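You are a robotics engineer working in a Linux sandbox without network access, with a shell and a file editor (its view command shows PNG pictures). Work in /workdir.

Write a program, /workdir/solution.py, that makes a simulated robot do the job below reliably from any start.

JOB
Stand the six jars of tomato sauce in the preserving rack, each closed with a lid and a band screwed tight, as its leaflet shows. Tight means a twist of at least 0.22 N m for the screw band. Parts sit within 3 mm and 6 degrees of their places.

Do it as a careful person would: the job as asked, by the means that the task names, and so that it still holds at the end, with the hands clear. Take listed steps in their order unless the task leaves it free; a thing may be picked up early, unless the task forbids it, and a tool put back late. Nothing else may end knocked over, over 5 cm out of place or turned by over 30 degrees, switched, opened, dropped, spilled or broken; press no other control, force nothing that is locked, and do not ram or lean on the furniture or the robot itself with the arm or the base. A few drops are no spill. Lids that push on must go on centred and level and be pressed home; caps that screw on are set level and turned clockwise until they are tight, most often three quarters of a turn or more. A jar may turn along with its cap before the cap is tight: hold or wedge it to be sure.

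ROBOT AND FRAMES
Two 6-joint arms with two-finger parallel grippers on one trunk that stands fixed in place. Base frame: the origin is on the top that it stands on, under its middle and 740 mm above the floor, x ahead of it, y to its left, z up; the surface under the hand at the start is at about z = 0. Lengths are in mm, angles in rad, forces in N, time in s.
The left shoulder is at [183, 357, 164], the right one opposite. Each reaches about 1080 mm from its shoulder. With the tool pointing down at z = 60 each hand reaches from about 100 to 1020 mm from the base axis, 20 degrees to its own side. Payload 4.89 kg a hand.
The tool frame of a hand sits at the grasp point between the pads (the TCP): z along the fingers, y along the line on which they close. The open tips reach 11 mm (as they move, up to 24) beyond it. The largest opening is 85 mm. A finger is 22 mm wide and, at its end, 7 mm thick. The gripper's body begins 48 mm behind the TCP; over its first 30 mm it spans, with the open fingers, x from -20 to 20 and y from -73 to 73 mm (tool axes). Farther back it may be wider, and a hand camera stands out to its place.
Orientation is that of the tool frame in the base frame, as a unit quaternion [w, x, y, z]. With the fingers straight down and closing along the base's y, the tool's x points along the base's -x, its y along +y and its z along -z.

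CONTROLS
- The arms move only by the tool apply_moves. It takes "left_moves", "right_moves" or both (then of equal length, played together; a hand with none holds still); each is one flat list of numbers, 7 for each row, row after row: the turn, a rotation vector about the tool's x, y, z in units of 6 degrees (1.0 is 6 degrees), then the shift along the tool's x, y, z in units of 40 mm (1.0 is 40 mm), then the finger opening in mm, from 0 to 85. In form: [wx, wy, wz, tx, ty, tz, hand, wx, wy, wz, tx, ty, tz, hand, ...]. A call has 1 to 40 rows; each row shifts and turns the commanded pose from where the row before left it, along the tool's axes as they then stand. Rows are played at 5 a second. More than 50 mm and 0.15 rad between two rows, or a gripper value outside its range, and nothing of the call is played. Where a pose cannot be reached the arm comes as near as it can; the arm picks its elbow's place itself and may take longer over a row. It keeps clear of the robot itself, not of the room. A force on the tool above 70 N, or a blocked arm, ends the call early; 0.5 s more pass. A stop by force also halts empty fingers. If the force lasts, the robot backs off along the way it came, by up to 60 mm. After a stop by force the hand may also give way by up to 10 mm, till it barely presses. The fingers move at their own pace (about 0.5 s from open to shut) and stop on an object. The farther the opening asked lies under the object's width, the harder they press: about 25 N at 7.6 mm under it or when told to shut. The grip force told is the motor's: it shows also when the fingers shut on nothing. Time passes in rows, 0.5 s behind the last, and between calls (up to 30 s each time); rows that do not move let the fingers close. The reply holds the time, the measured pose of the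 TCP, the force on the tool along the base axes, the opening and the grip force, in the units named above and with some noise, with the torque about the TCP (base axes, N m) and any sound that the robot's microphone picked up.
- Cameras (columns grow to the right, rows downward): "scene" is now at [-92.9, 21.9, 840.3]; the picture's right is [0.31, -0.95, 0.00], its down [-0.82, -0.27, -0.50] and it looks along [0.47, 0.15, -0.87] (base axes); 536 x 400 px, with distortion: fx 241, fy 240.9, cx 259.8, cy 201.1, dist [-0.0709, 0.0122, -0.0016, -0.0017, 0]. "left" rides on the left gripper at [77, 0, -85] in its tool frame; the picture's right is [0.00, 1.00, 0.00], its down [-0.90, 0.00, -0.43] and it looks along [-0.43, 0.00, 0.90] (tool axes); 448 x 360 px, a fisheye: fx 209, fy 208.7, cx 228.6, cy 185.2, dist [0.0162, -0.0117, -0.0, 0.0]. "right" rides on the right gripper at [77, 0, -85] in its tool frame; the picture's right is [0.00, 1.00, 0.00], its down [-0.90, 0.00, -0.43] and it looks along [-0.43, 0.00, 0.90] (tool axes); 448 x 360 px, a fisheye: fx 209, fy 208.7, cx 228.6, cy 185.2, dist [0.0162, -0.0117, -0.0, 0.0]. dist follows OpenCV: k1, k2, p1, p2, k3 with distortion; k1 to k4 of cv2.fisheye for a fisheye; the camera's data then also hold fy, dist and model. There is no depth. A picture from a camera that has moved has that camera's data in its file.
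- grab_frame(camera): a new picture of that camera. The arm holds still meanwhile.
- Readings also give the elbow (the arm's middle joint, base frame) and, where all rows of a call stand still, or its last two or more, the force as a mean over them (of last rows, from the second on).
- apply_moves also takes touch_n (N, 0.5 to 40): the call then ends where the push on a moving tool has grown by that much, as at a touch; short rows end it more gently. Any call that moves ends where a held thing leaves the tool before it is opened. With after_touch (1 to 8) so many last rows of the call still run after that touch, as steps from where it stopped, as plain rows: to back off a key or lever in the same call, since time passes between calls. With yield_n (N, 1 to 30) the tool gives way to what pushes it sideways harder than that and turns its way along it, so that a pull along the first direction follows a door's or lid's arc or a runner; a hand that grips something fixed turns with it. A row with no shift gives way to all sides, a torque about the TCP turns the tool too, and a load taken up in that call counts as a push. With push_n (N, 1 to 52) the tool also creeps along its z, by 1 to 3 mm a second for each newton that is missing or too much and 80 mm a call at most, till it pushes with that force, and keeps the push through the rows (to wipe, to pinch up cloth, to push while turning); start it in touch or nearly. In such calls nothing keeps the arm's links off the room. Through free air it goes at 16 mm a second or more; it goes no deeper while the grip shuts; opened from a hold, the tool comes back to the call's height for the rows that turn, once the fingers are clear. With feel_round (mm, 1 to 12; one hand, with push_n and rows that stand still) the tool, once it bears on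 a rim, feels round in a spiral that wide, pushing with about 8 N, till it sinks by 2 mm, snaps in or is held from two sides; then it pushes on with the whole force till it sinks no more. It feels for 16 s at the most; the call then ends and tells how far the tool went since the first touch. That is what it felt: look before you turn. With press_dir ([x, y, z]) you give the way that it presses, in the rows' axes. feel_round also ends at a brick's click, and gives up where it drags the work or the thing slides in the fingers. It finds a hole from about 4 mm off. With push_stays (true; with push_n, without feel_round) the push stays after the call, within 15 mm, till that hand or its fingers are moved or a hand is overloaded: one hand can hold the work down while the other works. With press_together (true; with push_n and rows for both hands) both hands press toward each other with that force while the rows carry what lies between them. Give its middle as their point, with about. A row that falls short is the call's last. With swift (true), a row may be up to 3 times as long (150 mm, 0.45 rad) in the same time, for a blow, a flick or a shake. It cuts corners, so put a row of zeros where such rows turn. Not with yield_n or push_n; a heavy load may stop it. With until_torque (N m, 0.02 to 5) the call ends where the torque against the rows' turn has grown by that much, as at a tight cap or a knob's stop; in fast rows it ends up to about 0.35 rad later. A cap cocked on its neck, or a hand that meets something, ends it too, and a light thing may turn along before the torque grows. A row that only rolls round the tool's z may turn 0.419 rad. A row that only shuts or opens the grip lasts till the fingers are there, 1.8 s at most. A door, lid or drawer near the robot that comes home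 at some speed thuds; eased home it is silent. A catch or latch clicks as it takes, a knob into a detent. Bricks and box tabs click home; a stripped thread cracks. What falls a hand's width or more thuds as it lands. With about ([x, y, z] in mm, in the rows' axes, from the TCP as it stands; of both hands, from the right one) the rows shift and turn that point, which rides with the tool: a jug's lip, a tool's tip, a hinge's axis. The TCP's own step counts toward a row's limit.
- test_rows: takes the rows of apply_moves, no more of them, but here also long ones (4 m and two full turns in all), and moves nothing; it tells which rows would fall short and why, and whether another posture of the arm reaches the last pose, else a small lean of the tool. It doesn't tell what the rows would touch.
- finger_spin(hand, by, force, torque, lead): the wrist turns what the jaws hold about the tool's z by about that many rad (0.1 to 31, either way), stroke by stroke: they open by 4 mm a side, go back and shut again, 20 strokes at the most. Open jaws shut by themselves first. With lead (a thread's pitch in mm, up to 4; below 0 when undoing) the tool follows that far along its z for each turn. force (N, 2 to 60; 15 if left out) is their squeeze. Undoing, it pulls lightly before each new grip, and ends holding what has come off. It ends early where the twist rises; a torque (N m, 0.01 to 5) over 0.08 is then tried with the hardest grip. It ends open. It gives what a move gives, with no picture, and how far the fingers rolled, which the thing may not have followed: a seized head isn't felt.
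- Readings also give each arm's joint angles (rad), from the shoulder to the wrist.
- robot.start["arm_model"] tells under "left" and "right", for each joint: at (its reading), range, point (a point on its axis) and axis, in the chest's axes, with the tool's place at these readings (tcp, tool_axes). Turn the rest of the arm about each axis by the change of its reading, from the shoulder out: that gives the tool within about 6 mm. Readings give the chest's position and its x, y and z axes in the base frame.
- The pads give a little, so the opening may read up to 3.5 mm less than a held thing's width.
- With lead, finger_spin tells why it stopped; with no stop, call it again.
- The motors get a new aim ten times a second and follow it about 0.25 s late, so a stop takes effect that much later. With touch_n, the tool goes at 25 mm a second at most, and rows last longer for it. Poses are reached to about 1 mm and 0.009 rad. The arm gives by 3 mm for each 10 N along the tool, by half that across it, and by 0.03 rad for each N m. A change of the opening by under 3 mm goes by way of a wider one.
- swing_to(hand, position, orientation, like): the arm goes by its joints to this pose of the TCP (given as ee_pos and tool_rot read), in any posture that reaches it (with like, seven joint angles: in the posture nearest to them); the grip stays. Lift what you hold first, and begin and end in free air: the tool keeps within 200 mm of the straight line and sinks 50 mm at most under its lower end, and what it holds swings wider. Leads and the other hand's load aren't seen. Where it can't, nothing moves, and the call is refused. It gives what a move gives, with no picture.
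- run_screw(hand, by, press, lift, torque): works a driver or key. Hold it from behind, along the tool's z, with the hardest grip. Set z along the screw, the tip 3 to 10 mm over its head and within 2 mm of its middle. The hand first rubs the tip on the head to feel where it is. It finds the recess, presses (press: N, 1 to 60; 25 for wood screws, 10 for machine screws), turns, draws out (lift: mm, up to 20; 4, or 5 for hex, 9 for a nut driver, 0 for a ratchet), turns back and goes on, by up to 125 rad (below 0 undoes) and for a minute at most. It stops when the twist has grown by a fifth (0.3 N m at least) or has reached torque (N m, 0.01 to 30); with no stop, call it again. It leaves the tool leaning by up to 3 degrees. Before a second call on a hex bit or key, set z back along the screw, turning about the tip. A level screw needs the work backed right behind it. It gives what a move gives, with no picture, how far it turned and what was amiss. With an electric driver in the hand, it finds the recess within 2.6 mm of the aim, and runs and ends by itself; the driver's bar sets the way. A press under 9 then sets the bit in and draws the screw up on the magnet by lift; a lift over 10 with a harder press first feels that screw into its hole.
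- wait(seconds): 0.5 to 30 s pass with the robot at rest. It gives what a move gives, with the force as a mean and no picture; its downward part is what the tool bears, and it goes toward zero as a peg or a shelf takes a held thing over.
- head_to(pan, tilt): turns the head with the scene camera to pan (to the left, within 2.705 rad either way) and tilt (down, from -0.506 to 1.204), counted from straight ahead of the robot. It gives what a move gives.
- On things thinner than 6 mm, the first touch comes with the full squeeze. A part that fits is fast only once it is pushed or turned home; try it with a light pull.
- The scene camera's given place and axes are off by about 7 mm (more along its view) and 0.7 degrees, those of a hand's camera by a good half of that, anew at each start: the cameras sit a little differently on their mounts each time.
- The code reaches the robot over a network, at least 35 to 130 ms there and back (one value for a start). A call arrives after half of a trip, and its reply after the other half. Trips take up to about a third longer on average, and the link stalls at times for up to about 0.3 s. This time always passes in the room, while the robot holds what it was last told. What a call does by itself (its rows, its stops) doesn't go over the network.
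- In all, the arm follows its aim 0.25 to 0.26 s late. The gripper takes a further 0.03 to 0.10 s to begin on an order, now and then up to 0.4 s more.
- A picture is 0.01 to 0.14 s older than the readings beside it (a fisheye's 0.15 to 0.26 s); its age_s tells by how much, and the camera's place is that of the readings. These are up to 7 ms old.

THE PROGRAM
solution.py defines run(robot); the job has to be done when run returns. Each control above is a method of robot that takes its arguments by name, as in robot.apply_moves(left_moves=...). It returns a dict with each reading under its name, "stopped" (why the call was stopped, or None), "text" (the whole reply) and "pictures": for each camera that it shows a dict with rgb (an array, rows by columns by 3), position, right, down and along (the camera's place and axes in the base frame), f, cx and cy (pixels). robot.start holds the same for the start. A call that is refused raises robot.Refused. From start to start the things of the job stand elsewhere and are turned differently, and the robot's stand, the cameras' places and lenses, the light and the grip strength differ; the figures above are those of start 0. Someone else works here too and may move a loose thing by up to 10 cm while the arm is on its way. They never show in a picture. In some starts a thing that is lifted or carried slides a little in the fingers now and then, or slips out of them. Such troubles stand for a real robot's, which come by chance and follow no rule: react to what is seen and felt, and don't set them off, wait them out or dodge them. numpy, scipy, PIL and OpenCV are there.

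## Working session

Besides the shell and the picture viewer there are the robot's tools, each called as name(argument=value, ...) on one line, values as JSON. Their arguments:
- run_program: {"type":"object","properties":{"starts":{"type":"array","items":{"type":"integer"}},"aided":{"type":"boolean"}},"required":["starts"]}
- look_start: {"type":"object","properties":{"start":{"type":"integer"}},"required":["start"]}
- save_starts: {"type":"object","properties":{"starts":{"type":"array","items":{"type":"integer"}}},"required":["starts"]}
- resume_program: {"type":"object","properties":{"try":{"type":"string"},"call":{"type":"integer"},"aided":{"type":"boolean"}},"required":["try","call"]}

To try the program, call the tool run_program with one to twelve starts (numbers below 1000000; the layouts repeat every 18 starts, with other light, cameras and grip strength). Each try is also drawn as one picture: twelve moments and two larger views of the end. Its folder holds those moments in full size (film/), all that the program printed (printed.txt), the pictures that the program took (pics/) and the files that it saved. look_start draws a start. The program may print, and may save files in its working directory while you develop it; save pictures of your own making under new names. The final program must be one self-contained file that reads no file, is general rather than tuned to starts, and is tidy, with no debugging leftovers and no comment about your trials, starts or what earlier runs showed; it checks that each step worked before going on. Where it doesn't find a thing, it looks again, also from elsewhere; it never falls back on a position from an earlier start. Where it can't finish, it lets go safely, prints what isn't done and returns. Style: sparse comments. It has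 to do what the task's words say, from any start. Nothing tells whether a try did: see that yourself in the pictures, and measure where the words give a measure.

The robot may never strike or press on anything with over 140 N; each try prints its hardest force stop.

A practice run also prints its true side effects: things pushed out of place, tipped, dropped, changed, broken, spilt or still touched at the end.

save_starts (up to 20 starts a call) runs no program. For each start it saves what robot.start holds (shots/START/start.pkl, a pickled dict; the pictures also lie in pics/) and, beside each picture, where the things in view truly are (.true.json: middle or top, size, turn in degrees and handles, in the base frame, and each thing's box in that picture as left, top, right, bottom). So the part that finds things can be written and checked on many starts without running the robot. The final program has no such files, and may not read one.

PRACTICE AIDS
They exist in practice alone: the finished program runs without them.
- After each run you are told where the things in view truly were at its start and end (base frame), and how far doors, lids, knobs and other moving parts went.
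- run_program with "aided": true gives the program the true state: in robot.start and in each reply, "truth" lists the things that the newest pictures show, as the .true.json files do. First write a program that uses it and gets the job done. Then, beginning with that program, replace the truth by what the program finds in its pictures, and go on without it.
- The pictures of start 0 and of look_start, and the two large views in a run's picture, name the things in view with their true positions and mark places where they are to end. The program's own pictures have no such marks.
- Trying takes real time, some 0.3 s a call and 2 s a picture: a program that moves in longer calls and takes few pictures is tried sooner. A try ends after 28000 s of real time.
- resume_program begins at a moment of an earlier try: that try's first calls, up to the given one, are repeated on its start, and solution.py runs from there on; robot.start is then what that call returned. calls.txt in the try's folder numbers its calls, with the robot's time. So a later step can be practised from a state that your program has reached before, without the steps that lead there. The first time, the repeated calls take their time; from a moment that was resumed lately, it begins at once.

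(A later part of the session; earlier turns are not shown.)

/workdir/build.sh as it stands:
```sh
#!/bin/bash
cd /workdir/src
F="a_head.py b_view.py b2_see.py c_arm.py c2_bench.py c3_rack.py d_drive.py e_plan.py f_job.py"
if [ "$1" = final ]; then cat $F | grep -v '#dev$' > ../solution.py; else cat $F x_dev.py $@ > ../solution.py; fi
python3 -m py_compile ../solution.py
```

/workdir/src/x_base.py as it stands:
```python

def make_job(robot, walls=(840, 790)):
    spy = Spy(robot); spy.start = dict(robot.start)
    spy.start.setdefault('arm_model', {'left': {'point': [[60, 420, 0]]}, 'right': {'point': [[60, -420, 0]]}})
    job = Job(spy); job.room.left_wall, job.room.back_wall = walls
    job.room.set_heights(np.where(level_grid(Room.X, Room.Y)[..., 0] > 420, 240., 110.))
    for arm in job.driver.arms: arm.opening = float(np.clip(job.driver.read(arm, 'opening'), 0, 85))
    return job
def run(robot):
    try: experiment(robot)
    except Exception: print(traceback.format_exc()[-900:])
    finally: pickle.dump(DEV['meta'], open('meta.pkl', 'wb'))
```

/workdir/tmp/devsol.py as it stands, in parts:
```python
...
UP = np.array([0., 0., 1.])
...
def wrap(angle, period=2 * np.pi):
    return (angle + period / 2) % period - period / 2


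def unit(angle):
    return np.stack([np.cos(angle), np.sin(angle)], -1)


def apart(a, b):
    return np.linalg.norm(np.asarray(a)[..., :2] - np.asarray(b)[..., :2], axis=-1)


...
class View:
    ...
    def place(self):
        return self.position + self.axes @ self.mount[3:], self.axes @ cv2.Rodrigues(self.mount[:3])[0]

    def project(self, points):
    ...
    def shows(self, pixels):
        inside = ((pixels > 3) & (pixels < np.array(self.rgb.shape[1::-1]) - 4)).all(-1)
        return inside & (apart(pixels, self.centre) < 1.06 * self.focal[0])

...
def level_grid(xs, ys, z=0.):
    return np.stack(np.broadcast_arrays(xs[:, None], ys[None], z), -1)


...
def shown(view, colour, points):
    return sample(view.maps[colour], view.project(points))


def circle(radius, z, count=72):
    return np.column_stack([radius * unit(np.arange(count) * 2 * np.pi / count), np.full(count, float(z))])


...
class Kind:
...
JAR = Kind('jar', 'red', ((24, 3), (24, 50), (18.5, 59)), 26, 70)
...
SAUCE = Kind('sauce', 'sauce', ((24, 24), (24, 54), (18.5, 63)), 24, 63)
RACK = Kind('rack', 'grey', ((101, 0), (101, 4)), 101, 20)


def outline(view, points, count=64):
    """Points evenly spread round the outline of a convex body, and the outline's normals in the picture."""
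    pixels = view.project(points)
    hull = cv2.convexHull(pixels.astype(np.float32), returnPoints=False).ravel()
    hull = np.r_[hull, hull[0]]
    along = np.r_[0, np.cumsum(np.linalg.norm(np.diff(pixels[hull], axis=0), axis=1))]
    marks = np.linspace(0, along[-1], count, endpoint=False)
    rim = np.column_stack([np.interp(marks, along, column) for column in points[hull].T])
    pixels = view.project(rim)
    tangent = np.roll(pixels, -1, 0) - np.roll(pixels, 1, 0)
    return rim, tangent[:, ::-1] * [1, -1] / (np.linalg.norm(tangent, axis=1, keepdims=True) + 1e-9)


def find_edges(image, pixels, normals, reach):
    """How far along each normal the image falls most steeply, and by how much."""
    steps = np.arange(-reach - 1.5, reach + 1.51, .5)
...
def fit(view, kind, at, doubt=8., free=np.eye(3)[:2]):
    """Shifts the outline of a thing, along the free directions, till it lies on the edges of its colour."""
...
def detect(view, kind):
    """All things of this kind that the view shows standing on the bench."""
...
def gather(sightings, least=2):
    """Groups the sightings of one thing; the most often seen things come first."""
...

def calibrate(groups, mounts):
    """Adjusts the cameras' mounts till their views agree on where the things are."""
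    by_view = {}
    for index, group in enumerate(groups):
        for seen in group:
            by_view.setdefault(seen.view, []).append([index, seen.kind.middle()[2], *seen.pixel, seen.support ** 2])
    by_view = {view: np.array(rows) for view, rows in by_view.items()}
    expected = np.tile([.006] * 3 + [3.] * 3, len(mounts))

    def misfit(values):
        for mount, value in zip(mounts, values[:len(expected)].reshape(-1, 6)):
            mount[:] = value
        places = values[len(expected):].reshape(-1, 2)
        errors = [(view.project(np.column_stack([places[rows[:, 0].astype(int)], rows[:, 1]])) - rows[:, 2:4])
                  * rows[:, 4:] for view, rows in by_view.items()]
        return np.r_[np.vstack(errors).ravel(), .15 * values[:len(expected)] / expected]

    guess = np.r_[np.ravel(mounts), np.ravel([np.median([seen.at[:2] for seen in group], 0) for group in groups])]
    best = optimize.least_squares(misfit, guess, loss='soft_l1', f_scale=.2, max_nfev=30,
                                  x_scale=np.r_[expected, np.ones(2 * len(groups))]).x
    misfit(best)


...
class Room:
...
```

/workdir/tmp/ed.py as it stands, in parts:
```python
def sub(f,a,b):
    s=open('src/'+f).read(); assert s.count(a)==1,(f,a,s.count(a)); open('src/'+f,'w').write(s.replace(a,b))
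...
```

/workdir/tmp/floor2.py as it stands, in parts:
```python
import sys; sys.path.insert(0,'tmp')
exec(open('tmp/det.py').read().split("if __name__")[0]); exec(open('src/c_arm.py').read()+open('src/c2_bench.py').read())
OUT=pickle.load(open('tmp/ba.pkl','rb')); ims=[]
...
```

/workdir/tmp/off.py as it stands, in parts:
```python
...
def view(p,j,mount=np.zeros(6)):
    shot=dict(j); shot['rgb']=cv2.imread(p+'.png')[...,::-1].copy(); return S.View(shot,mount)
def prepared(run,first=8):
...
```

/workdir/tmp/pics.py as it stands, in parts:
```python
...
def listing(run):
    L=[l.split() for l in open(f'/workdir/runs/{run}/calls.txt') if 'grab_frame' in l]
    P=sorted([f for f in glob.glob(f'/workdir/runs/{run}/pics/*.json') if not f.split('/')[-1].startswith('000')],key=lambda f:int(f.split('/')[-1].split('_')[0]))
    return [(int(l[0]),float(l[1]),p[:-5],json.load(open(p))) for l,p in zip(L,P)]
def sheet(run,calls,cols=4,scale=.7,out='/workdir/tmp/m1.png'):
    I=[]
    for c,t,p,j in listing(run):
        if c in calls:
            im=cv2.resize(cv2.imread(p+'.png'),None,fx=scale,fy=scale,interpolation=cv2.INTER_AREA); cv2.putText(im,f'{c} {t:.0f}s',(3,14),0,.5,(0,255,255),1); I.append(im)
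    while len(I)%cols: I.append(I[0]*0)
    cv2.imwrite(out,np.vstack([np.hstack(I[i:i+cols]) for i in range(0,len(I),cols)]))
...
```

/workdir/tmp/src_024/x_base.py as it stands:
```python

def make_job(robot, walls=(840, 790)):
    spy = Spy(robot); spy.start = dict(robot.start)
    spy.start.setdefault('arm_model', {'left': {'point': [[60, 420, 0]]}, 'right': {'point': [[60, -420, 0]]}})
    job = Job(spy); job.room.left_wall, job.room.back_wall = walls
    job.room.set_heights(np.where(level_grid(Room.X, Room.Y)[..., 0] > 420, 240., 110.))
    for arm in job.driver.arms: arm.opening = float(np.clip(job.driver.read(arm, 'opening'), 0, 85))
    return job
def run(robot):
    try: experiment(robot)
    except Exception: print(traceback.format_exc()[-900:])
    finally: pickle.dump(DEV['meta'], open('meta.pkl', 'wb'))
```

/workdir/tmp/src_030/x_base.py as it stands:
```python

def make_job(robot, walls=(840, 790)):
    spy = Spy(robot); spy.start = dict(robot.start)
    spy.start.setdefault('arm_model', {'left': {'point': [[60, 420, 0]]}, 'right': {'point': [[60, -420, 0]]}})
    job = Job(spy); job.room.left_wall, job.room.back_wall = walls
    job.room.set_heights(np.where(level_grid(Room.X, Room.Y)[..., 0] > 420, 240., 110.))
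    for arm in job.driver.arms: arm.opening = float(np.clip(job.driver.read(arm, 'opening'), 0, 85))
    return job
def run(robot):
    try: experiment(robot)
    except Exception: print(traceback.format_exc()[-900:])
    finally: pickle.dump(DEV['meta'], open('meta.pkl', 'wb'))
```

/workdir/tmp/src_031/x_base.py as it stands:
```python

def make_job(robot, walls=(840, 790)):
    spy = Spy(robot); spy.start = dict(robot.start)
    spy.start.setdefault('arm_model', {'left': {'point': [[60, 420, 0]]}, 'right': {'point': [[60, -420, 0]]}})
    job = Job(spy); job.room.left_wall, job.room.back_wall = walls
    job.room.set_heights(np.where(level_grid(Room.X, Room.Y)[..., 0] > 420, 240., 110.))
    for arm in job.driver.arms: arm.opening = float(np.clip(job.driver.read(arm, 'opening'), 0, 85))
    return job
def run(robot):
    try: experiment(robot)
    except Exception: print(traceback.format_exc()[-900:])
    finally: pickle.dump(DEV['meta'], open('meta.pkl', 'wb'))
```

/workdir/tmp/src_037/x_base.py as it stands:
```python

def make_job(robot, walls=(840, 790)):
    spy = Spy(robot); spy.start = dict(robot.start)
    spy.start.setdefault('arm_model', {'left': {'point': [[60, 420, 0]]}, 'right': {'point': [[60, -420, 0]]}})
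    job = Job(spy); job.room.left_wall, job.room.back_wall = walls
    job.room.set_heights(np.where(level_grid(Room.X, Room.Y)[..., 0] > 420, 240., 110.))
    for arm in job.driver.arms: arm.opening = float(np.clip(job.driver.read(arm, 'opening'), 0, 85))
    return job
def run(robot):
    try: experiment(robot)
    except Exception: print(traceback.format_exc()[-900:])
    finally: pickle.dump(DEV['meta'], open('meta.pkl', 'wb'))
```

```bash
cd /workdir && cat tmp/off.py tmp/pics.py tmp/ed.py; ls runs | tail -30; ls runs/037_start84; cat runs/037_start84/printed.txt | head -40; cat tmp/mock.py
```

```text
import os,sys; os.chdir('/workdir/tmp'); sys.path.insert(0,'/workdir/tmp')
from pics import *
import devsol as S
def view(p,j,mount=np.zeros(6)):
    shot=dict(j); shot['rgb']=cv2.imread(p+'.png')[...,::-1].copy(); return S.View(shot,mount)
def prepared(run,first=8):
    L=listing(run); mounts={'left':np.zeros(6),'right':np.zeros(6)}
    V={c:view(p,j,mounts[p.split('_')[-1]]) for c,t,p,j in L}; cam={c:p.split('_')[-1] for c,t,p,j in L}
    sv=[c for c,t,p,j in L if c<36 and j['position'][2]>400]
    tints={k:S.wood_tint([V[c] for c in sv if cam[c]==k]) for k in mounts}
    def get(c): S.classify(V[c],tints[cam[c]]); return V[c]
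    views=[get(c) for c in sv]
    for _ in range(2):
        g=S.gather([s for v in views for k in (*S.STEPS,S.RACK) for s in S.detect(v,k)]); S.calibrate(g,list(mounts.values()))
    return get
import glob,json,sys,cv2,numpy as np
def listing(run):
    L=[l.split() for l in open(f'/workdir/runs/{run}/calls.txt') if 'grab_frame' in l]
    P=sorted([f for f in glob.glob(f'/workdir/runs/{run}/pics/*.json') if not f.split('/')[-1].startswith('000')],key=lambda f:int(f.split('/')[-1].split('_')[0]))
    return [(int(l[0]),float(l[1]),p[:-5],json.load(open(p))) for l,p in zip(L,P)]
def sheet(run,calls,cols=4,scale=.7,out='/workdir/tmp/m1.png'):
    I=[]
    for c,t,p,j in listing(run):
        if c in calls:
            im=cv2.resize(cv2.imread(p+'.png'),None,fx=scale,fy=scale,interpolation=cv2.INTER_AREA); cv2.putText(im,f'{c} {t:.0f}s',(3,14),0,.5,(0,255,255),1); I.append(im)
    while len(I)%cols: I.append(I[0]*0)
    cv2.imwrite(out,np.vstack([np.hstack(I[i:i+cols]) for i in range(0,len(I),cols)]))
if __name__=='__main__':
    a,b=(int(sys.argv[2]),int(sys.argv[3])) if len(sys.argv)>2 else (0,9999)
    print(*['%d(%.0fs %s %d,%d,%d)'%(c,t,p.split('_')[-1][0],*j['position']) for c,t,p,j in listing(sys.argv[1]) if a<=c<=b and j['position'][2]<400])
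def sub(f,a,b):
    s=open('src/'+f).read(); assert s.count(a)==1,(f,a,s.count(a)); open('src/'+f,'w').write(s.replace(a,b))
def cut(f,a,b,new):
    s=open('src/'+f).read(); i=s.index(a); j=s.index(b,i); open('src/'+f,'w').write(s[:i]+new+s[j:])
030_start68
030_start69
030_start70
030_start71
030_start72
031_start73
031_start74
031_start75
031_start76
031_start77
031_start78
031_start79
031_start80
031_start81
032_start74
033_start74
034_start74
035_start80
036_start80
037_start82
037_start83
037_start84
037_start85
037_start86
037_start87
037_start88
037_start89
037_start90
037_start92
038_start82
calls.txt
film
film.png
pics
printed.txt
solution.py
the jar has slipped in the fingers; looking again
the left arm was stopped: stopped in row 11 (left hand): the held thing left the tool; the commanded pose is now the measured one; looking again
the right arm was stopped: stopped in row 3 (right hand): the held thing left the tool; the commanded pose is now the measured one; looking again
a jar is no longer where it was; looking again
a jar is no longer between the fingers; looking again
no loose jar is to be seen; looking again
no loose jar is to be seen; looking again
no loose jar is to be seen; looking again
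no loose jar is to be seen; looking again
a jar is no longer where it was; looking again
the fingers have missed a jar; looking again
the fingers have missed a jar; looking again
the fingers have missed a jar; looking again
Giving up: no further step succeeds
Not done - jars to stand in the rack: 1, lids to lay on: 6, lids to press home: 6, bands to put on: 6, bands to tighten: 6.
import sys,glob,pickle,os,time; sys.path.insert(0,'tmp'); from meta import load
src=open('solution.py').read(); os.chdir('tmp'); exec(src); os.chdir('..')
OUT=pickle.load(open('tmp/ba.pkl','rb'))
class Mock:
    class Refused(Exception): pass
    def __init__(s,start):
        s.start=start; s.t=0; s.st={h:[np.array(start[h+'_ee_pos']),Rotation.from_quat(np.roll(start[h+'_tool_rot'],-1)).as_matrix()] for h in('left','right')}
    def test_rows(s,**k): return {}
    def apply_moves(s,**k):
        h='left' if 'left_moves' in k else 'right'; p,R=s.st[h]; rows=np.reshape(k[h+'_moves'],(-1,7)); assert 1<=len(rows)<=40
        for r in rows:
            a=np.linalg.norm(r[:3])*np.radians(6); pure=np.abs(r[[0,1,3,4,5]]).max()<1e-4
            assert np.linalg.norm(r[3:6])*40<=50 and a<=(.419 if pure else .15),r
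            p=p+R@r[3:6]*40; R=R@Rotation.from_rotvec(r[:3]*np.radians(6)).as_matrix()
        s.st[h]=[p,R]; s.t+=.2*len(rows)+.6
        return {'stopped':None,'clock':s.t,h+'_ee_pos':p,h+'_tool_rot':np.roll(Rotation.from_matrix(R).as_quat(),1)}
def world(run):
    f='tmp/world_%s.pkl'%run
    if not os.path.exists(f):
        M=[m for m in load(run) if m['tag'] in('survey','park') and m['cam']!='scene']; V=[]
        for c in('left','right'):
            own=[View(m['shot'],OUT[run][0][c]) for m in M if m['cam']==c]; t=wood_tint(own)
            for v in own: classify(v,t)
            V+=own
        pickle.dump((np.any([bare_bench(v) for v in V],0),[t['yaw'] for m in M for t in m['truth'] if 'rack' in t['name']][0]),open(f,'wb'))
    return pickle.load(open(f,'rb'))
def survey(self,shift):
    bare,yaw=world(RUN); K={k.name:k for k in STEPS}
    if self.rack.at is None:
        self.rack.at=np.r_[[p for k,p in OUT[RUN][1] if k=='rack'][0],0]; self.rack.turn=np.radians(yaw)
        self.planner.parts=[Part(K[k],np.r_[p,0]) for k,p in OUT[RUN][1] if k!='rack']
        known=[post[:3] for post in self.planner.posts()]+[[*arm.base[:2],100] for arm in self.driver.arms]
        self.room.left_wall,self.room.back_wall=find_walls(bare); self.room.set_heights(guess_heights(bare,np.array(known+[[0,0,66]])+[0,0,24]))
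Job.survey=survey; Job.look=lambda s,a:None; Job.check_grip=lambda s,a:None; Job.twist_hard=lambda *a:True
search=lambda f,at,r:(at,1); Job.holds_well=lambda s,a:True; note_held=note_after=lambda *a:None; Rack.measure=lambda s,v,slot,**k:s.ring(slot); Job.refine_mounts=lambda *a:None
def touch(s,arm,z,force=4): s.move(arm,line(arm.pose,raised(arm.pose,z+(6 if arm.opening<=28 or z<60 else 9)-arm.pose[2]),3)[1:]); return arm.pose[2]
Driver.touch=touch; EV=[]
def note(*a):
    if a[0]=='transfer': EV.append('%s%s%s%s'%(a[1][0].upper(),'' if not a[2] else '(%.1f)'%a[2],'' if not a[4][4] else '%+.2f'%a[4][4],'*' if a[5].slot is None else ''))
    elif a[0]=='no route': EV.append('NR')
    if V: print(*map(fmt,a))
V=len(sys.argv)>2
EX=[]; _play=Driver.play; _i=Job.__init__
def ini(s,r): _i(s,r); s.driver.job=s
Job.__init__=ini
def play(s,arm,poses,**o):
    if arm.held and len(poses)>2:
        P=np.vstack([arm.pose,poses]); H=s.job.planner.harm(arm); flat=P[1:]*[1,1,0,1,1]; d=np.linalg.norm(np.diff(P[:,:2],axis=0),axis=1)
        EX.append((d.sum(),(d*(H(flat)>2)).sum(),len(d),((H(flat)>2)&(d>1)).sum()))
    return _play(s,arm,poses,**o)
Driver.play=play
for RUN in sorted(OUT):
    n=RUN.split('start')[1]
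    if len(sys.argv)>1 and n not in sys.argv[1].split(','): continue
    r=Mock(pickle.load(open('shots/%s/start.pkl'%n,'rb'))); EV.clear(); EX.clear(); t=time.time(); _run(r); print(n,'%.0fs cpu %.0f'%(r.t,time.time()-t),np.sum(EX,0).round(),*EV,flush=True)
```

```bash
cd /workdir && python3 tmp/pics.py 037_start84 150 700; python3 -c "
import sys; sys.path.insert(0,'tmp')
from pics import *
sheet('037_start84',[227,232,281,323,328],cols=3,scale=1.0)
"; sed -n '60,140p' runs/037_start84/calls.txt | cut -c1-150 | head -5; wc -l runs/037_start84/calls.txt
```

```text
175(214s l 396,394,221) 180(219s l 353,348,180) 227(278s r 501,272,221) 232(282s r 441,272,182) 281(346s r 531,274,220) 323(401s r 503,260,219) 328(405s r 455,231,183) 372(462s l 310,36,355) 376(467s l 282,495,217) 381(476s l 224,479,181) 392(492s l 301,-22,177) 404(507s l 84,277,247) 409(511s l 87,274,208) 418(523s l 417,-49,208) 467(586s l 309,36,355) 505(634s l 312,36,353) 543(683s l 314,37,353) 579(729s r 533,266,224) 621(783s r 511,252,220) 626(787s r 502,194,183) 674(849s r 503,280,218) 679(854s r 453,311,185)
60 73.2 s apply_moves
61 75.0 s apply_moves
62 75.4 s test_rows
63 77.8 s apply_moves
64 78.8 s apply_moves
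744 runs/037_start84/calls.txt
```

View /workdir/tmp/m1.png

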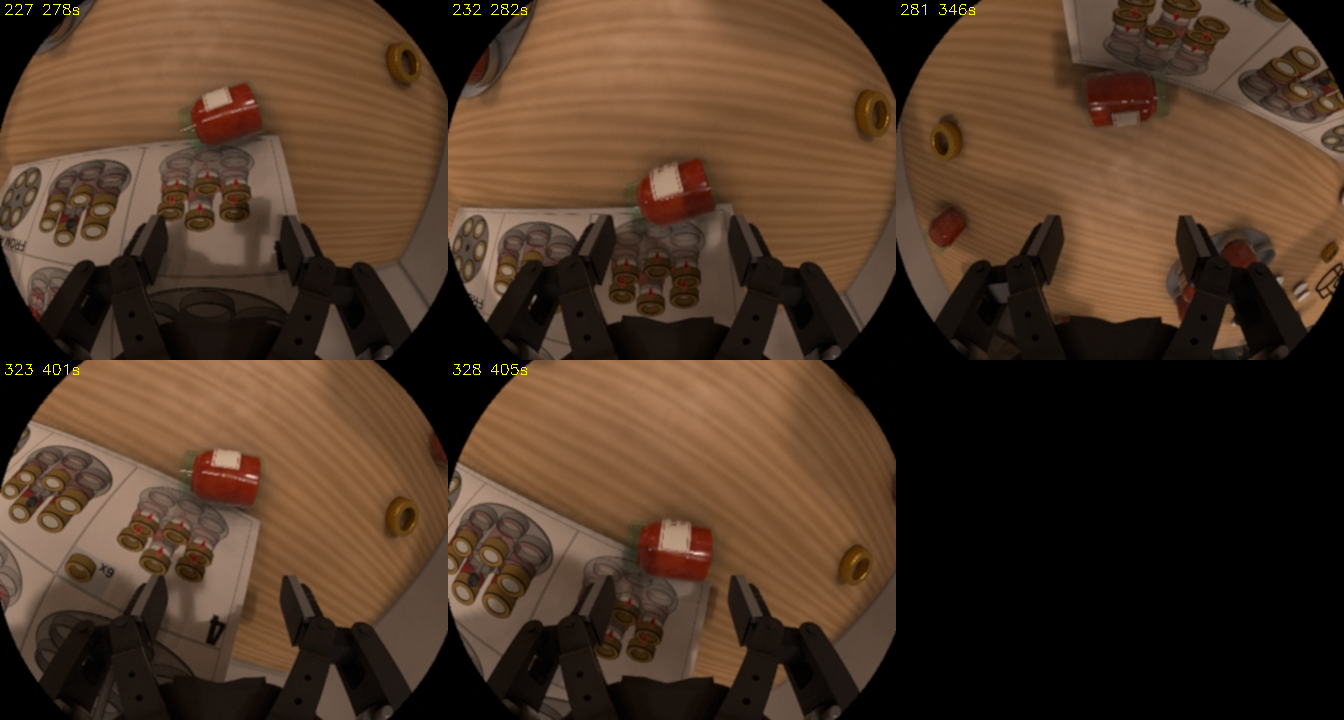

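```bash
cd /workdir && python3 tmp/pics.py 037_start84 30 200; sed -n '80,150p' runs/037_start84/calls.txt | awk '{printf "%s:%s:%s  ", $1,$2,substr($4,1,5)}'; ls runs/037_start84/film
```

```text
38(50s r 315,203,220) 43(55s r 284,152,183) 53(64s r 318,96,181) 65(79s r 267,197,219) 70(83s r 253,140,183) 79(93s r 289,119,180) 90(108s r 388,282,219) 95(112s r 360,232,184) 104(122s r 357,109,182) 119(144s l 398,399,218) 124(148s l 338,382,182) 175(214s l 396,394,221) 180(219s l 353,348,180)
80:93.2:test_  81:95.0:apply  82:96.2:apply  83:97.2:apply  84:99.5:apply  85:100.8:apply  86:102.6:apply  87:103.0:test_  88:106.8:apply  89:107.8:apply  90:107.9:grab_  91:108.4:test_  92:109.8:apply  93:111.2:apply  94:112.2:apply  95:112.3:grab_  96:113.9:apply  97:114.9:apply  98:115.9:apply  99:116.9:apply  100:118.3:apply  101:118.6:test_  102:121.4:apply  103:122.4:apply  104:122.5:grab_  105:122.7:test_  106:124.8:apply  107:126.0:apply  108:127.0:apply  109:128.1:apply  110:129.1:apply  111:131.5:apply  112:132.8:apply  113:134.6:apply  114:134.8:test_  115:138.8:apply  116:138.9:test_  117:142.5:apply  118:143.5:apply  119:143.6:grab_  120:144.1:test_  121:145.5:apply  122:146.9:apply  123:147.9:apply  124:147.9:grab_  125:149.6:apply  126:150.6:apply  127:151.6:apply  128:153.5:apply  129:154.7:apply  130:155.1:test_  131:156.9:apply  132:158.4:apply  133:159.8:apply  134:161.3:apply  135:162.8:apply  136:163.9:apply  137:164.0:test_  138:167.6:apply  139:168.6:apply  140:168.7:grab_  141:168.8:test_  142:173.0:apply  143:174.0:apply  144:174.1:grab_  145:174.2:test_  146:177.1:apply  147:178.0:apply  148:178.1:grab_  149:178.3:test_  150:183.3:apply  00_0s.png
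01_35s.png
02_72s.png
03_107s.png
04_155s.png
05_215s.png
06_302s.png
07_421s.png
08_586s.png
09_691s.png
10_811s.png
11_937s.png
```

```bash
cd /workdir && cp src/x_exp.py tmp/x_exp_twist.py && cat > src/x_exp.py <<'EOF'
def experiment(robot):
    s = robot.start
    print({k: v for k, v in s.items() if k.startswith('left_') and 'joint' not in k}, s.get('stopped'))
    r = robot.grab_frame(camera='left')
    for t in r.get('truth', []):
        if 'sauce' in t['name'] and t['centre'][1] > 250: print(t)
EOF
./build.sh x_base.py x_exp.py
```

```text
(no output)
```

resume_program(try="037_start84", call=131, aided=true)

```text
start 84: the program ran to its end; ended at 157 s after 1 calls; force stops 0; side effects: cn jar2 is still touched; picture: runs/039_start84/film.png
truly, at the start (base frame, mm): preserving rack middle [311.0, 36.0, 52.0], turned -99.0 degrees; sauce jar middle [218.0, 205.0, 35.0], turned -65.0 degrees; jar lid middle [235.0, -331.0, 8.0], turned 46.0 degrees; sauce jar middle [85.0, 271.0, 35.0], turned 145.0 degrees; jar lid middle [147.0, -129.0, 8.0], turned 154.0 degrees; sauce jar middle [415.0, 401.0, 35.0], turned 134.0 degrees; jar lid middle [299.0, -117.0, 8.0], turned -92.0 degrees; sauce jar middle [299.0, 498.0, 35.0], turned 177.0 degrees; jar lid middle [567.0, -244.0, 8.0], turned 129.0 degrees; sauce jar middle [324.0, 217.0, 35.0], turned 157.0 degrees; jar lid middle [274.0, -257.0, 8.0], turned -80.0 degrees; sauce jar middle [399.0, 298.0, 35.0], turned 81.0 degrees; jar lid middle [529.0, -172.0, 8.0], turned 84.0 degrees; screw band middle [257.0, 337.0, 11.0], turned 12.0 degrees; screw band middle [96.0, 218.0, 11.0], turned -65.0 degrees; screw band middle [435.0, 492.0, 11.0], turned -37.0 degrees
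truly, at the end (base frame, mm): preserving rack middle [311.0, 36.0, 52.0], turned -99.0 degrees; sauce jar middle [258.0, 80.0, 39.0], turned -14.0 degrees; jar lid middle [235.0, -331.0, 8.0], turned 46.0 degrees; sauce jar middle [85.0, 271.0, 35.0], turned 145.0 degrees; jar lid middle [147.0, -129.0, 8.0], turned 154.0 degrees; sauce jar middle [408.0, 402.0, 44.0], turned 169.0 degrees; jar lid middle [299.0, -117.0, 8.0], turned -92.0 degrees; sauce jar middle [299.0, 498.0, 35.0], turned 177.0 degrees; jar lid middle [567.0, -244.0, 8.0], turned 129.0 degrees; sauce jar middle [322.0, 105.0, 39.0], turned 163.0 degrees; jar lid middle [274.0, -257.0, 8.0], turned -80.0 degrees; sauce jar middle [376.0, 62.0, 39.0], turned 11.0 degrees; jar lid middle [529.0, -172.0, 8.0], turned 84.0 degrees; screw band middle [257.0, 337.0, 11.0], turned 12.0 degrees; screw band middle [96.0, 218.0, 11.0], turned -65.0 degrees; screw band middle [435.0, 492.0, 11.0], turned -37.0 degrees
{'left_ee_pos': [409.2, 400.7, 93.6], 'left_tool_rot': [0.0, -0.384, 0.923, 0.004], 'left_ft_force': [0.1, 0.2, -2.7], 'left_ft_torque': [-0.01, -0.01, -0.01], 'left_opening': 43.2, 'left_finger_force': 18.2, 'left_elbow': [-15.3, 386.1, 583.5]} None
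{'name': 'sauce jar', 'centre': [85.0, 271.0, 35.0], 'size': [52.0, 52.0, 70.0], 'yaw': 145.0, 'tilt': 0, 'foot_top_z': [0.0, 70.0]}
{'name': 'sauce jar', 'centre': [408.0, 402.0, 44.0], 'size': [52.0, 52.0, 70.0], 'yaw': 169.0, 'tilt': 3, 'foot_top_z': [7.0, 80.0]}
{'name': 'sauce jar', 'centre': [299.0, 498.0, 35.0], 'size': [52.0, 52.0, 70.0], 'yaw': 177.0, 'tilt': 0, 'foot_top_z': [0.0, 70.0]}
```

```bash
cd /workdir && rm -rf tmp/src_039 && cp -r src tmp/src_039 && cat > tmp/e40.py <<'EOF'
import sys; sys.path.insert(0,'tmp')
from ed import *
sub('b2_see.py', '''RACK = Kind('rack', 'grey', ((101, 0), (101, 4)), 101, 20)
''', '''RACK = Kind('rack', 'grey', ((101, 0), (101, 4)), 101, 20)
FALLEN = Kind('fallen jar', 'red', (), 35, 52)


@dataclass(frozen=True)
class Lying:
    """The shape of a fallen jar whose mouth points to the heading; its place is under its middle."""
    heading: float
    colour = JAR.colour

    def points(self):
        up, across, along = (JAR.points() - JAR.height / 2 * UP).T
        level = np.outer(along, unit(self.heading)) + np.outer(across, unit(self.heading + np.pi / 2))
        return np.column_stack([level, JAR.radius + up])

    def middle(self):
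        return JAR.radius * UP
''')
sub('b2_see.py', '''def calibrate(groups, mounts):''', '''def best_shape(views, shapes, at):
    """The sightings of that one of the shapes which the views together show best near this place."""
    groups = [[seen for view in views if (seen := fit(view, shape, at, 12))] for shape in shapes]
    return max(groups, key=lambda group: sum(seen.support ** 2 for seen in group))


def calibrate(groups, mounts):''')
open('src/c2_bench.py','a').write('''

def find_fallen(views, rack_at):
    """The places of jars that lie on their sides."""
    cells = level_grid(Room.X, Room.Y, JAR.radius)
    red = sum(shown(view, 'red', cells) > .55 for view in views)
    red = ndimage.uniform_filter(red / np.maximum(sum(view.shows(view.project(cells)) for view in views), 3), 4)
    red[apart(cells, rack_at) < 110] = 0
    places = []
    while red.max() > .4:
        at = cells[np.unravel_index(red.argmax(), red.shape)] * [1, 1, 0]
        red[apart(cells, at) < 45] = 0
        group = best_shape(views, [JAR, *map(Lying, np.radians(np.arange(0, 360, 20)))], at)
        if group and group[0].kind is not JAR:
            places.append(np.median([seen.at for seen in group], 0))
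    return places
''')
EOF
python3 tmp/e40.py && ./build.sh && cp solution.py tmp/devsol.py && cat > tmp/fal1.py <<'EOF'
import sys,time; sys.path.insert(0,'/workdir/tmp')
from off import *
def surveys(run):
    L=[(c,t) for c,t,p,j in listing(run) if j['position'][2]>400 and 'scene' not in p]; G=[]
    for c,t in L:
        if G and t-G[-1][-1][1]<19 and len(G[-1])<9: G[-1].append((c,t))
        else: G.append([(c,t)])
    return [[c for c,t in g] for g in G if len(g)>=5]
def report(run,get,calls,verbose=False):
    views=[get(c) for c in calls]; t=time.time()
    g=S.gather([s for v in views for s in S.detect(v,S.RACK)],1)
    rack=RK.setdefault(run,g[0][0].at if g else np.zeros(3))
    cells=S.level_grid(S.Room.X,S.Room.Y,26.)
    red=sum(S.shown(v,'red',cells)>.55 for v in views)
    red=S.ndimage.uniform_filter(red/np.maximum(sum(v.shows(v.project(cells)) for v in views),3),4); red[S.apart(cells,rack)<110]=0
    out=[]
    while red.max()>.4:
        at=cells[np.unravel_index(red.argmax(),red.shape)]*[1,1,0]; m=red.max(); red[S.apart(cells,at)<45]=0
        u=S.best_shape(views,[S.JAR],at); l=S.best_shape(views,list(map(S.Lying,np.radians(np.arange(0,360,20)))),at)
        su,sl=(sum(s.support**2 for s in g) for g in (u,l))
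        out.append('%s%.2f:%.1f/%.1f'%('!' if sl>su else '',m,su,sl)+(' @%s h%d'%(np.median([s.at for s in l],0)[:2].round(),np.degrees(l[0].kind.heading)) if sl>su else ''))
    print(run,calls[0],len(calls),*out,'%.0fs'%(time.time()-t),flush=True)
RK={}
if __name__=='__main__':
  for run in sys.argv[1:]:
    get=prepared(run)
    for calls in surveys(run): report(run,get,calls)
EOF
python3 tmp/fal1.py 037_start84
```

```text
037_start84 6 8 0.80:5.5/1.9 0.79:4.5/2.1 0.77:5.3/2.0 0.74:4.0/1.8 0.68:3.4/2.0 0.66:4.0/1.8 3s
037_start84 140 8 0.80:4.6/2.4 0.75:3.9/2.3 0.70:3.6/2.2 2s
037_start84 195 8 0.76:3.8/1.7 0.70:3.9/2.3 !0.53:0.6/1.9 @[526. 271.] h300 2s
037_start84 244 9 0.73:4.8/2.4 0.65:3.9/2.0 !0.52:1.2/3.2 @[526. 269.] h300 2s
037_start84 286 9 0.73:4.9/2.6 0.67:3.9/1.7 !0.52:0.7/2.9 @[526. 269.] h300 2s
037_start84 333 9 0.78:3.9/1.8 0.62:3.6/2.1 !0.53:0.7/3.3 @[527. 268.] h300 2s
037_start84 433 9 !0.54:1.1/2.9 @[527. 269.] h300 1s
037_start84 475 9 !0.55:0.7/2.3 @[526. 269.] h300 1s
037_start84 517 9 !0.58:1.1/2.8 @[528. 269.] h300 1s
037_start84 559 9 !0.54:1.1/3.4 @[526. 269.] h300 1s
037_start84 600 5 !0.41:0.2/1.6 @[522. 279.] h119 0s
037_start84 637 9 !0.55:1.3/4.4 @[523. 271.] h280 1s
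037_start84 691 9 !0.58:1.5/3.7 @[521. 267.] h280 1s
```

```bash
cd /workdir && (python3 tmp/fal1.py $(ls runs | grep '^037\|^031' | grep -v 84$) > tmp/f1.txt 2>&1 &) ; python3 tmp/fal1.py $(ls runs | grep '^030\|^029') > tmp/f2.txt 2>&1; sleep 20; cat tmp/f1.txt tmp/f2.txt | awk 'NF>4' | cut -c1-150
```

```text
031_start73 6 8 0.95:5.3/1.7 0.89:4.1/2.0 0.79:4.6/1.8 0.76:5.4/1.8 0.64:3.2/1.6 0.56:3.0/1.5 4s
031_start74 6 8 0.88:4.9/2.9 0.80:5.8/2.0 0.78:5.2/2.0 0.72:3.3/1.2 0.60:2.2/1.4 0.53:3.4/1.5 4s
Traceback (most recent call last):
  File "/workdir/tmp/fal1.py", line 26, in <module>
  File "/workdir/tmp/off.py", line 10, in prepared
    tints={k:S.wood_tint([V[c] for c in sv if cam[c]==k]) for k in mounts}
  File "/workdir/tmp/devsol.py", line 94, in wood_tint
    seen = np.vstack([sample(cv2.blur(view.rgb.astype(np.float32), (3, 3)), view.project(bench)).reshape(-1, 3)
ValueError: need at least one array to concatenate
```

```bash
cd /workdir && cat > tmp/fal2.py <<'EOF'
import sys,time; sys.path.insert(0,'/workdir/tmp')
from off import *
get=prepared('037_start84'); I=[]
for c in (227,232,281,323,328,579,621,626,674,679):
    v=get(c); at=np.array([526.,269,0]); t=time.time()
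    H=np.arange(0,360,4); F=[S.fit(v,S.Lying(np.radians(h)),at,12) for h in H]; s=np.array([f.support if f else 0 for f in F]); k=s.argmax()
    opp=np.abs(S.wrap(H-H[k]-180,360))<40
    print(c,H[k],F[k].at.round(1),s[k].round(2),'opposite',s[opp].max().round(2),'near',s[(k+np.arange(-3,4))%len(H)].round(2),'%.1f'%(time.time()-t))
    im=cv2.resize(v.rgb[...,::-1],None,fx=3,fy=3); rim,_=S.outline(v,F[k].at+F[k].kind.points())
    for p in v.project(rim): cv2.circle(im,tuple(((p+.5)*3).astype(int)),1,(0,255,0),-1)
    m=(v.project((F[k].at+[0,0,26])[None])[0]*3).astype(int); I.append(cv2.getRectSubPix(im,(320,320),tuple(map(float,m))))
cv2.imwrite('/workdir/tmp/m1.png',np.vstack([np.hstack(I[:5]),np.hstack(I[5:])]))
EOF
python3 tmp/fal2.py
```

```text
227 288 [526.  271.2   0. ] 0.66 opposite 0.48 near [0.34 0.41 0.52 0.66 0.58 0.34 0.3 ] 0.4
232 288 [524.4 270.8   0. ] 0.58 opposite 0.55 near [0.28 0.36 0.44 0.58 0.58 0.48 0.28] 0.4
281 288 [524.4 267.5   0. ] 0.7 opposite 0.52 near [0.14 0.27 0.33 0.7  0.56 0.47 0.3 ] 0.5
323 292 [526.6 269.8   0. ] 0.67 opposite 0.58 near [0.25 0.41 0.55 0.67 0.5  0.31 0.27] 0.5
328 292 [526.7 269.    0. ] 0.66 opposite 0.55 near [0.3  0.41 0.56 0.66 0.58 0.38 0.3 ] 0.5
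579 288 [523.7 267.8   0. ] 0.64 opposite 0.55 near [0.19 0.28 0.39 0.64 0.55 0.39 0.36] 0.5
621 292 [525.7 269.8   0. ] 0.66 opposite 0.56 near [0.31 0.39 0.62 0.66 0.53 0.33 0.3 ] 0.5
626 292 [526.4 268.1   0. ] 0.56 opposite 0.5 near [0.3  0.31 0.38 0.56 0.41 0.34 0.28] 0.5
674 280 [524.  271.7   0. ] 0.7 opposite 0.55 near [0.3  0.36 0.56 0.7  0.56 0.42 0.31] 0.5
679 280 [523.9 272.    0. ] 0.66 opposite 0.36 near [0.3  0.36 0.41 0.66 0.53 0.36 0.28] 0.5
```

View /workdir/tmp/m1.png

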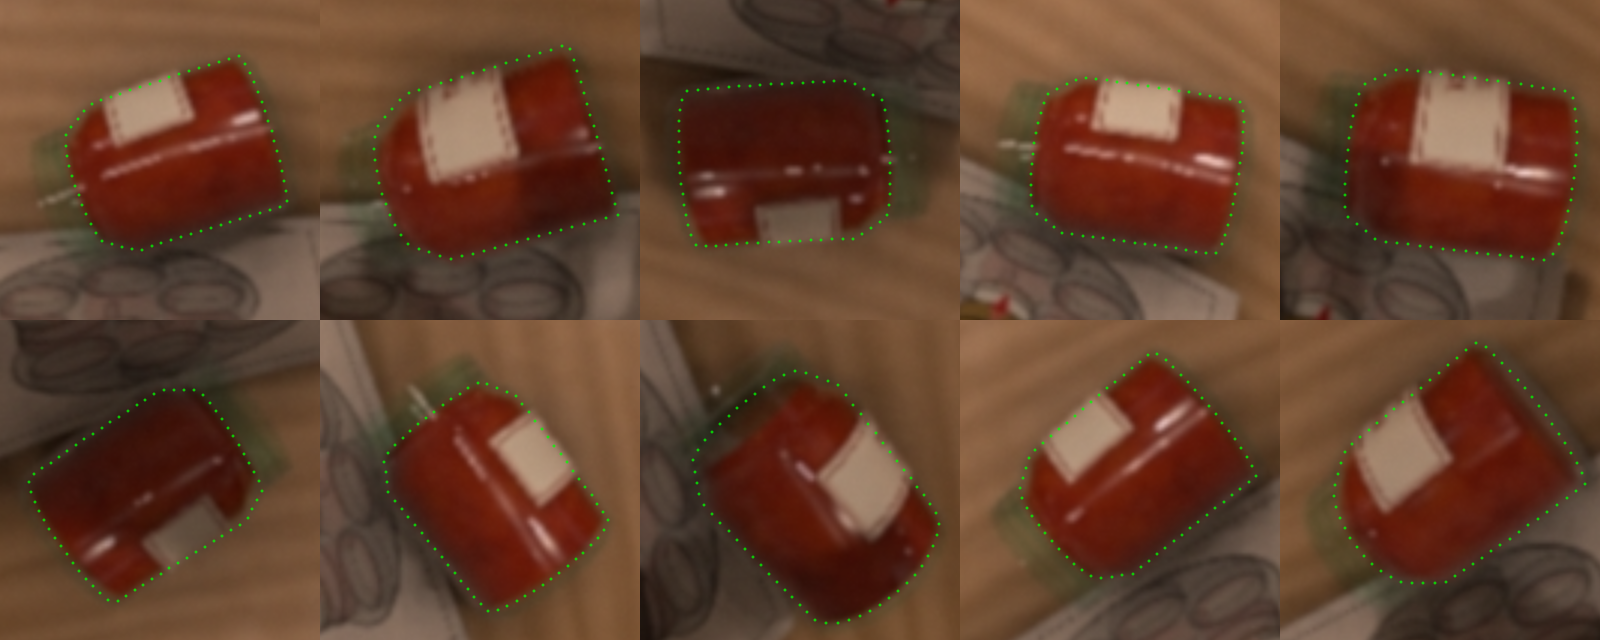

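```bash
cd /workdir && pkill -f fal1.py; cat tmp/f1.txt | cut -c1-150; for r in $(ls runs | grep '^029\|^030\|^031\|^037'); do echo -n "$r:$(ls runs/$r/pics 2>/dev/null | wc -l) "; done; df -h /workdir | tail -1
cat > tmp/fal3.py <<'EOF'
import sys,time; sys.path.insert(0,'/workdir/tmp')
from off import *
get=prepared('037_start84'); V=[get(c) for c in (227,232,281,323,328,579,621,626,674,679)]
J=S.JAR
for shape in (((24,3),(24,50),(18.5,59)),((24,3),(24,47),(18.5,59)),((24,3),(24,47),(17,59)),((24,3),(24,45),(17.5,58.5)),((24,3),(24,48),(16,59)),((24.3,3),(24.3,48),(17.5,59)),((23.6,3),(23.6,48),(17.5,59))):
    S.JAR=S.Kind('jar','red',shape,26,70); out=[]
    for v in V:
        at=np.array([526.,269,0]); r=[]
        for H in (np.arange(270,310,4),np.arange(90,130,4)):
            r.append(max((f.support if (f:=S.fit(v,S.Lying(np.radians(h)),at,12)) else 0) for h in H))
        out.append(r)
    out=np.array(out); print(shape,out[:,0].mean().round(2),(out[:,0]-out[:,1]).round(2))
EOF
python3 tmp/fal3.py
```

```text
031_start73 6 8 0.95:5.3/1.7 0.89:4.1/2.0 0.79:4.6/1.8 0.76:5.4/1.8 0.64:3.2/1.6 0.56:3.0/1.5 4s
031_start74 6 8 0.88:4.9/2.9 0.80:5.8/2.0 0.78:5.2/2.0 0.72:3.3/1.2 0.60:2.2/1.4 0.53:3.4/1.5 4s
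031_start74 780 9 0s
031_start74 822 9 0s
031_start74 863 9 0s
031_start74 903 9 0s
031_start74 943 9 0s
031_start74 983 9 0s
031_start75 6 8 0.83:4.2/2.1 0.80:5.3/2.3 0.76:3.7/1.5 0.73:4.3/2.1 0.72:2.9/1.6 0.49:1.8/1.1 4s
031_start75 48 9 0.83:4.7/2.5 0.78:6.2/2.2 0.76:5.1/2.1 0.73:4.1/1.8 0.61:3.8/1.4 0.42:1.8/1.2 5s
031_start76 6 8 0.82:4.9/2.2 0.80:5.6/2.0 0.77:4.8/1.8 0.69:3.1/1.4 0.59:3.5/2.0 0.57:3.3/1.3 3s
029_start67:34 030_start57:168 030_start58:168 030_start60:188 030_start63:166 030_start66:188 030_start68:166 030_start69:166 030_start70:166 030_start71:186 030_start72:170 031_start73:166 031_start74:282 031_start75:192 031_start76:164 031_start77:164 031_start78:186 031_start79:162 031_start80:162 031_start81:164 037_start82:180 037_start83:190 037_start84:296 037_start85:164 037_start86:162 037_start87:188 037_start88:164 037_start89:166 037_start90:156 037_start92:212 /dev/vda        252G  4.5G   77G   6% /
((24, 3), (24, 50), (18.5, 59)) 0.63 [ 0.16 -0.03  0.09  0.2   0.06  0.17  0.06  0.05  0.05  0.38]
((24, 3), (24, 47), (18.5, 59)) 0.66 [ 0.14 -0.02  0.17  0.2   0.17  0.16  0.17  0.08  0.16  0.3 ]
((24, 3), (24, 47), (17, 59)) 0.65 [0.11 0.   0.09 0.17 0.25 0.14 0.19 0.12 0.16 0.34]
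((24, 3), (24, 45), (17.5, 58.5)) 0.64 [0.06 0.02 0.06 0.17 0.27 0.06 0.17 0.16 0.14 0.36]
((24, 3), (24, 48), (16, 59)) 0.64 [ 0.12 -0.02  0.12  0.12  0.25  0.11  0.2   0.14  0.12  0.36]
((24.3, 3), (24.3, 48), (17.5, 59)) 0.62 [0.16 0.06 0.08 0.05 0.17 0.03 0.17 0.17 0.14 0.45]
((23.6, 3), (23.6, 48), (17.5, 59)) 0.7 [0.27 0.06 0.17 0.16 0.31 0.23 0.2  0.16 0.14 0.28]
```

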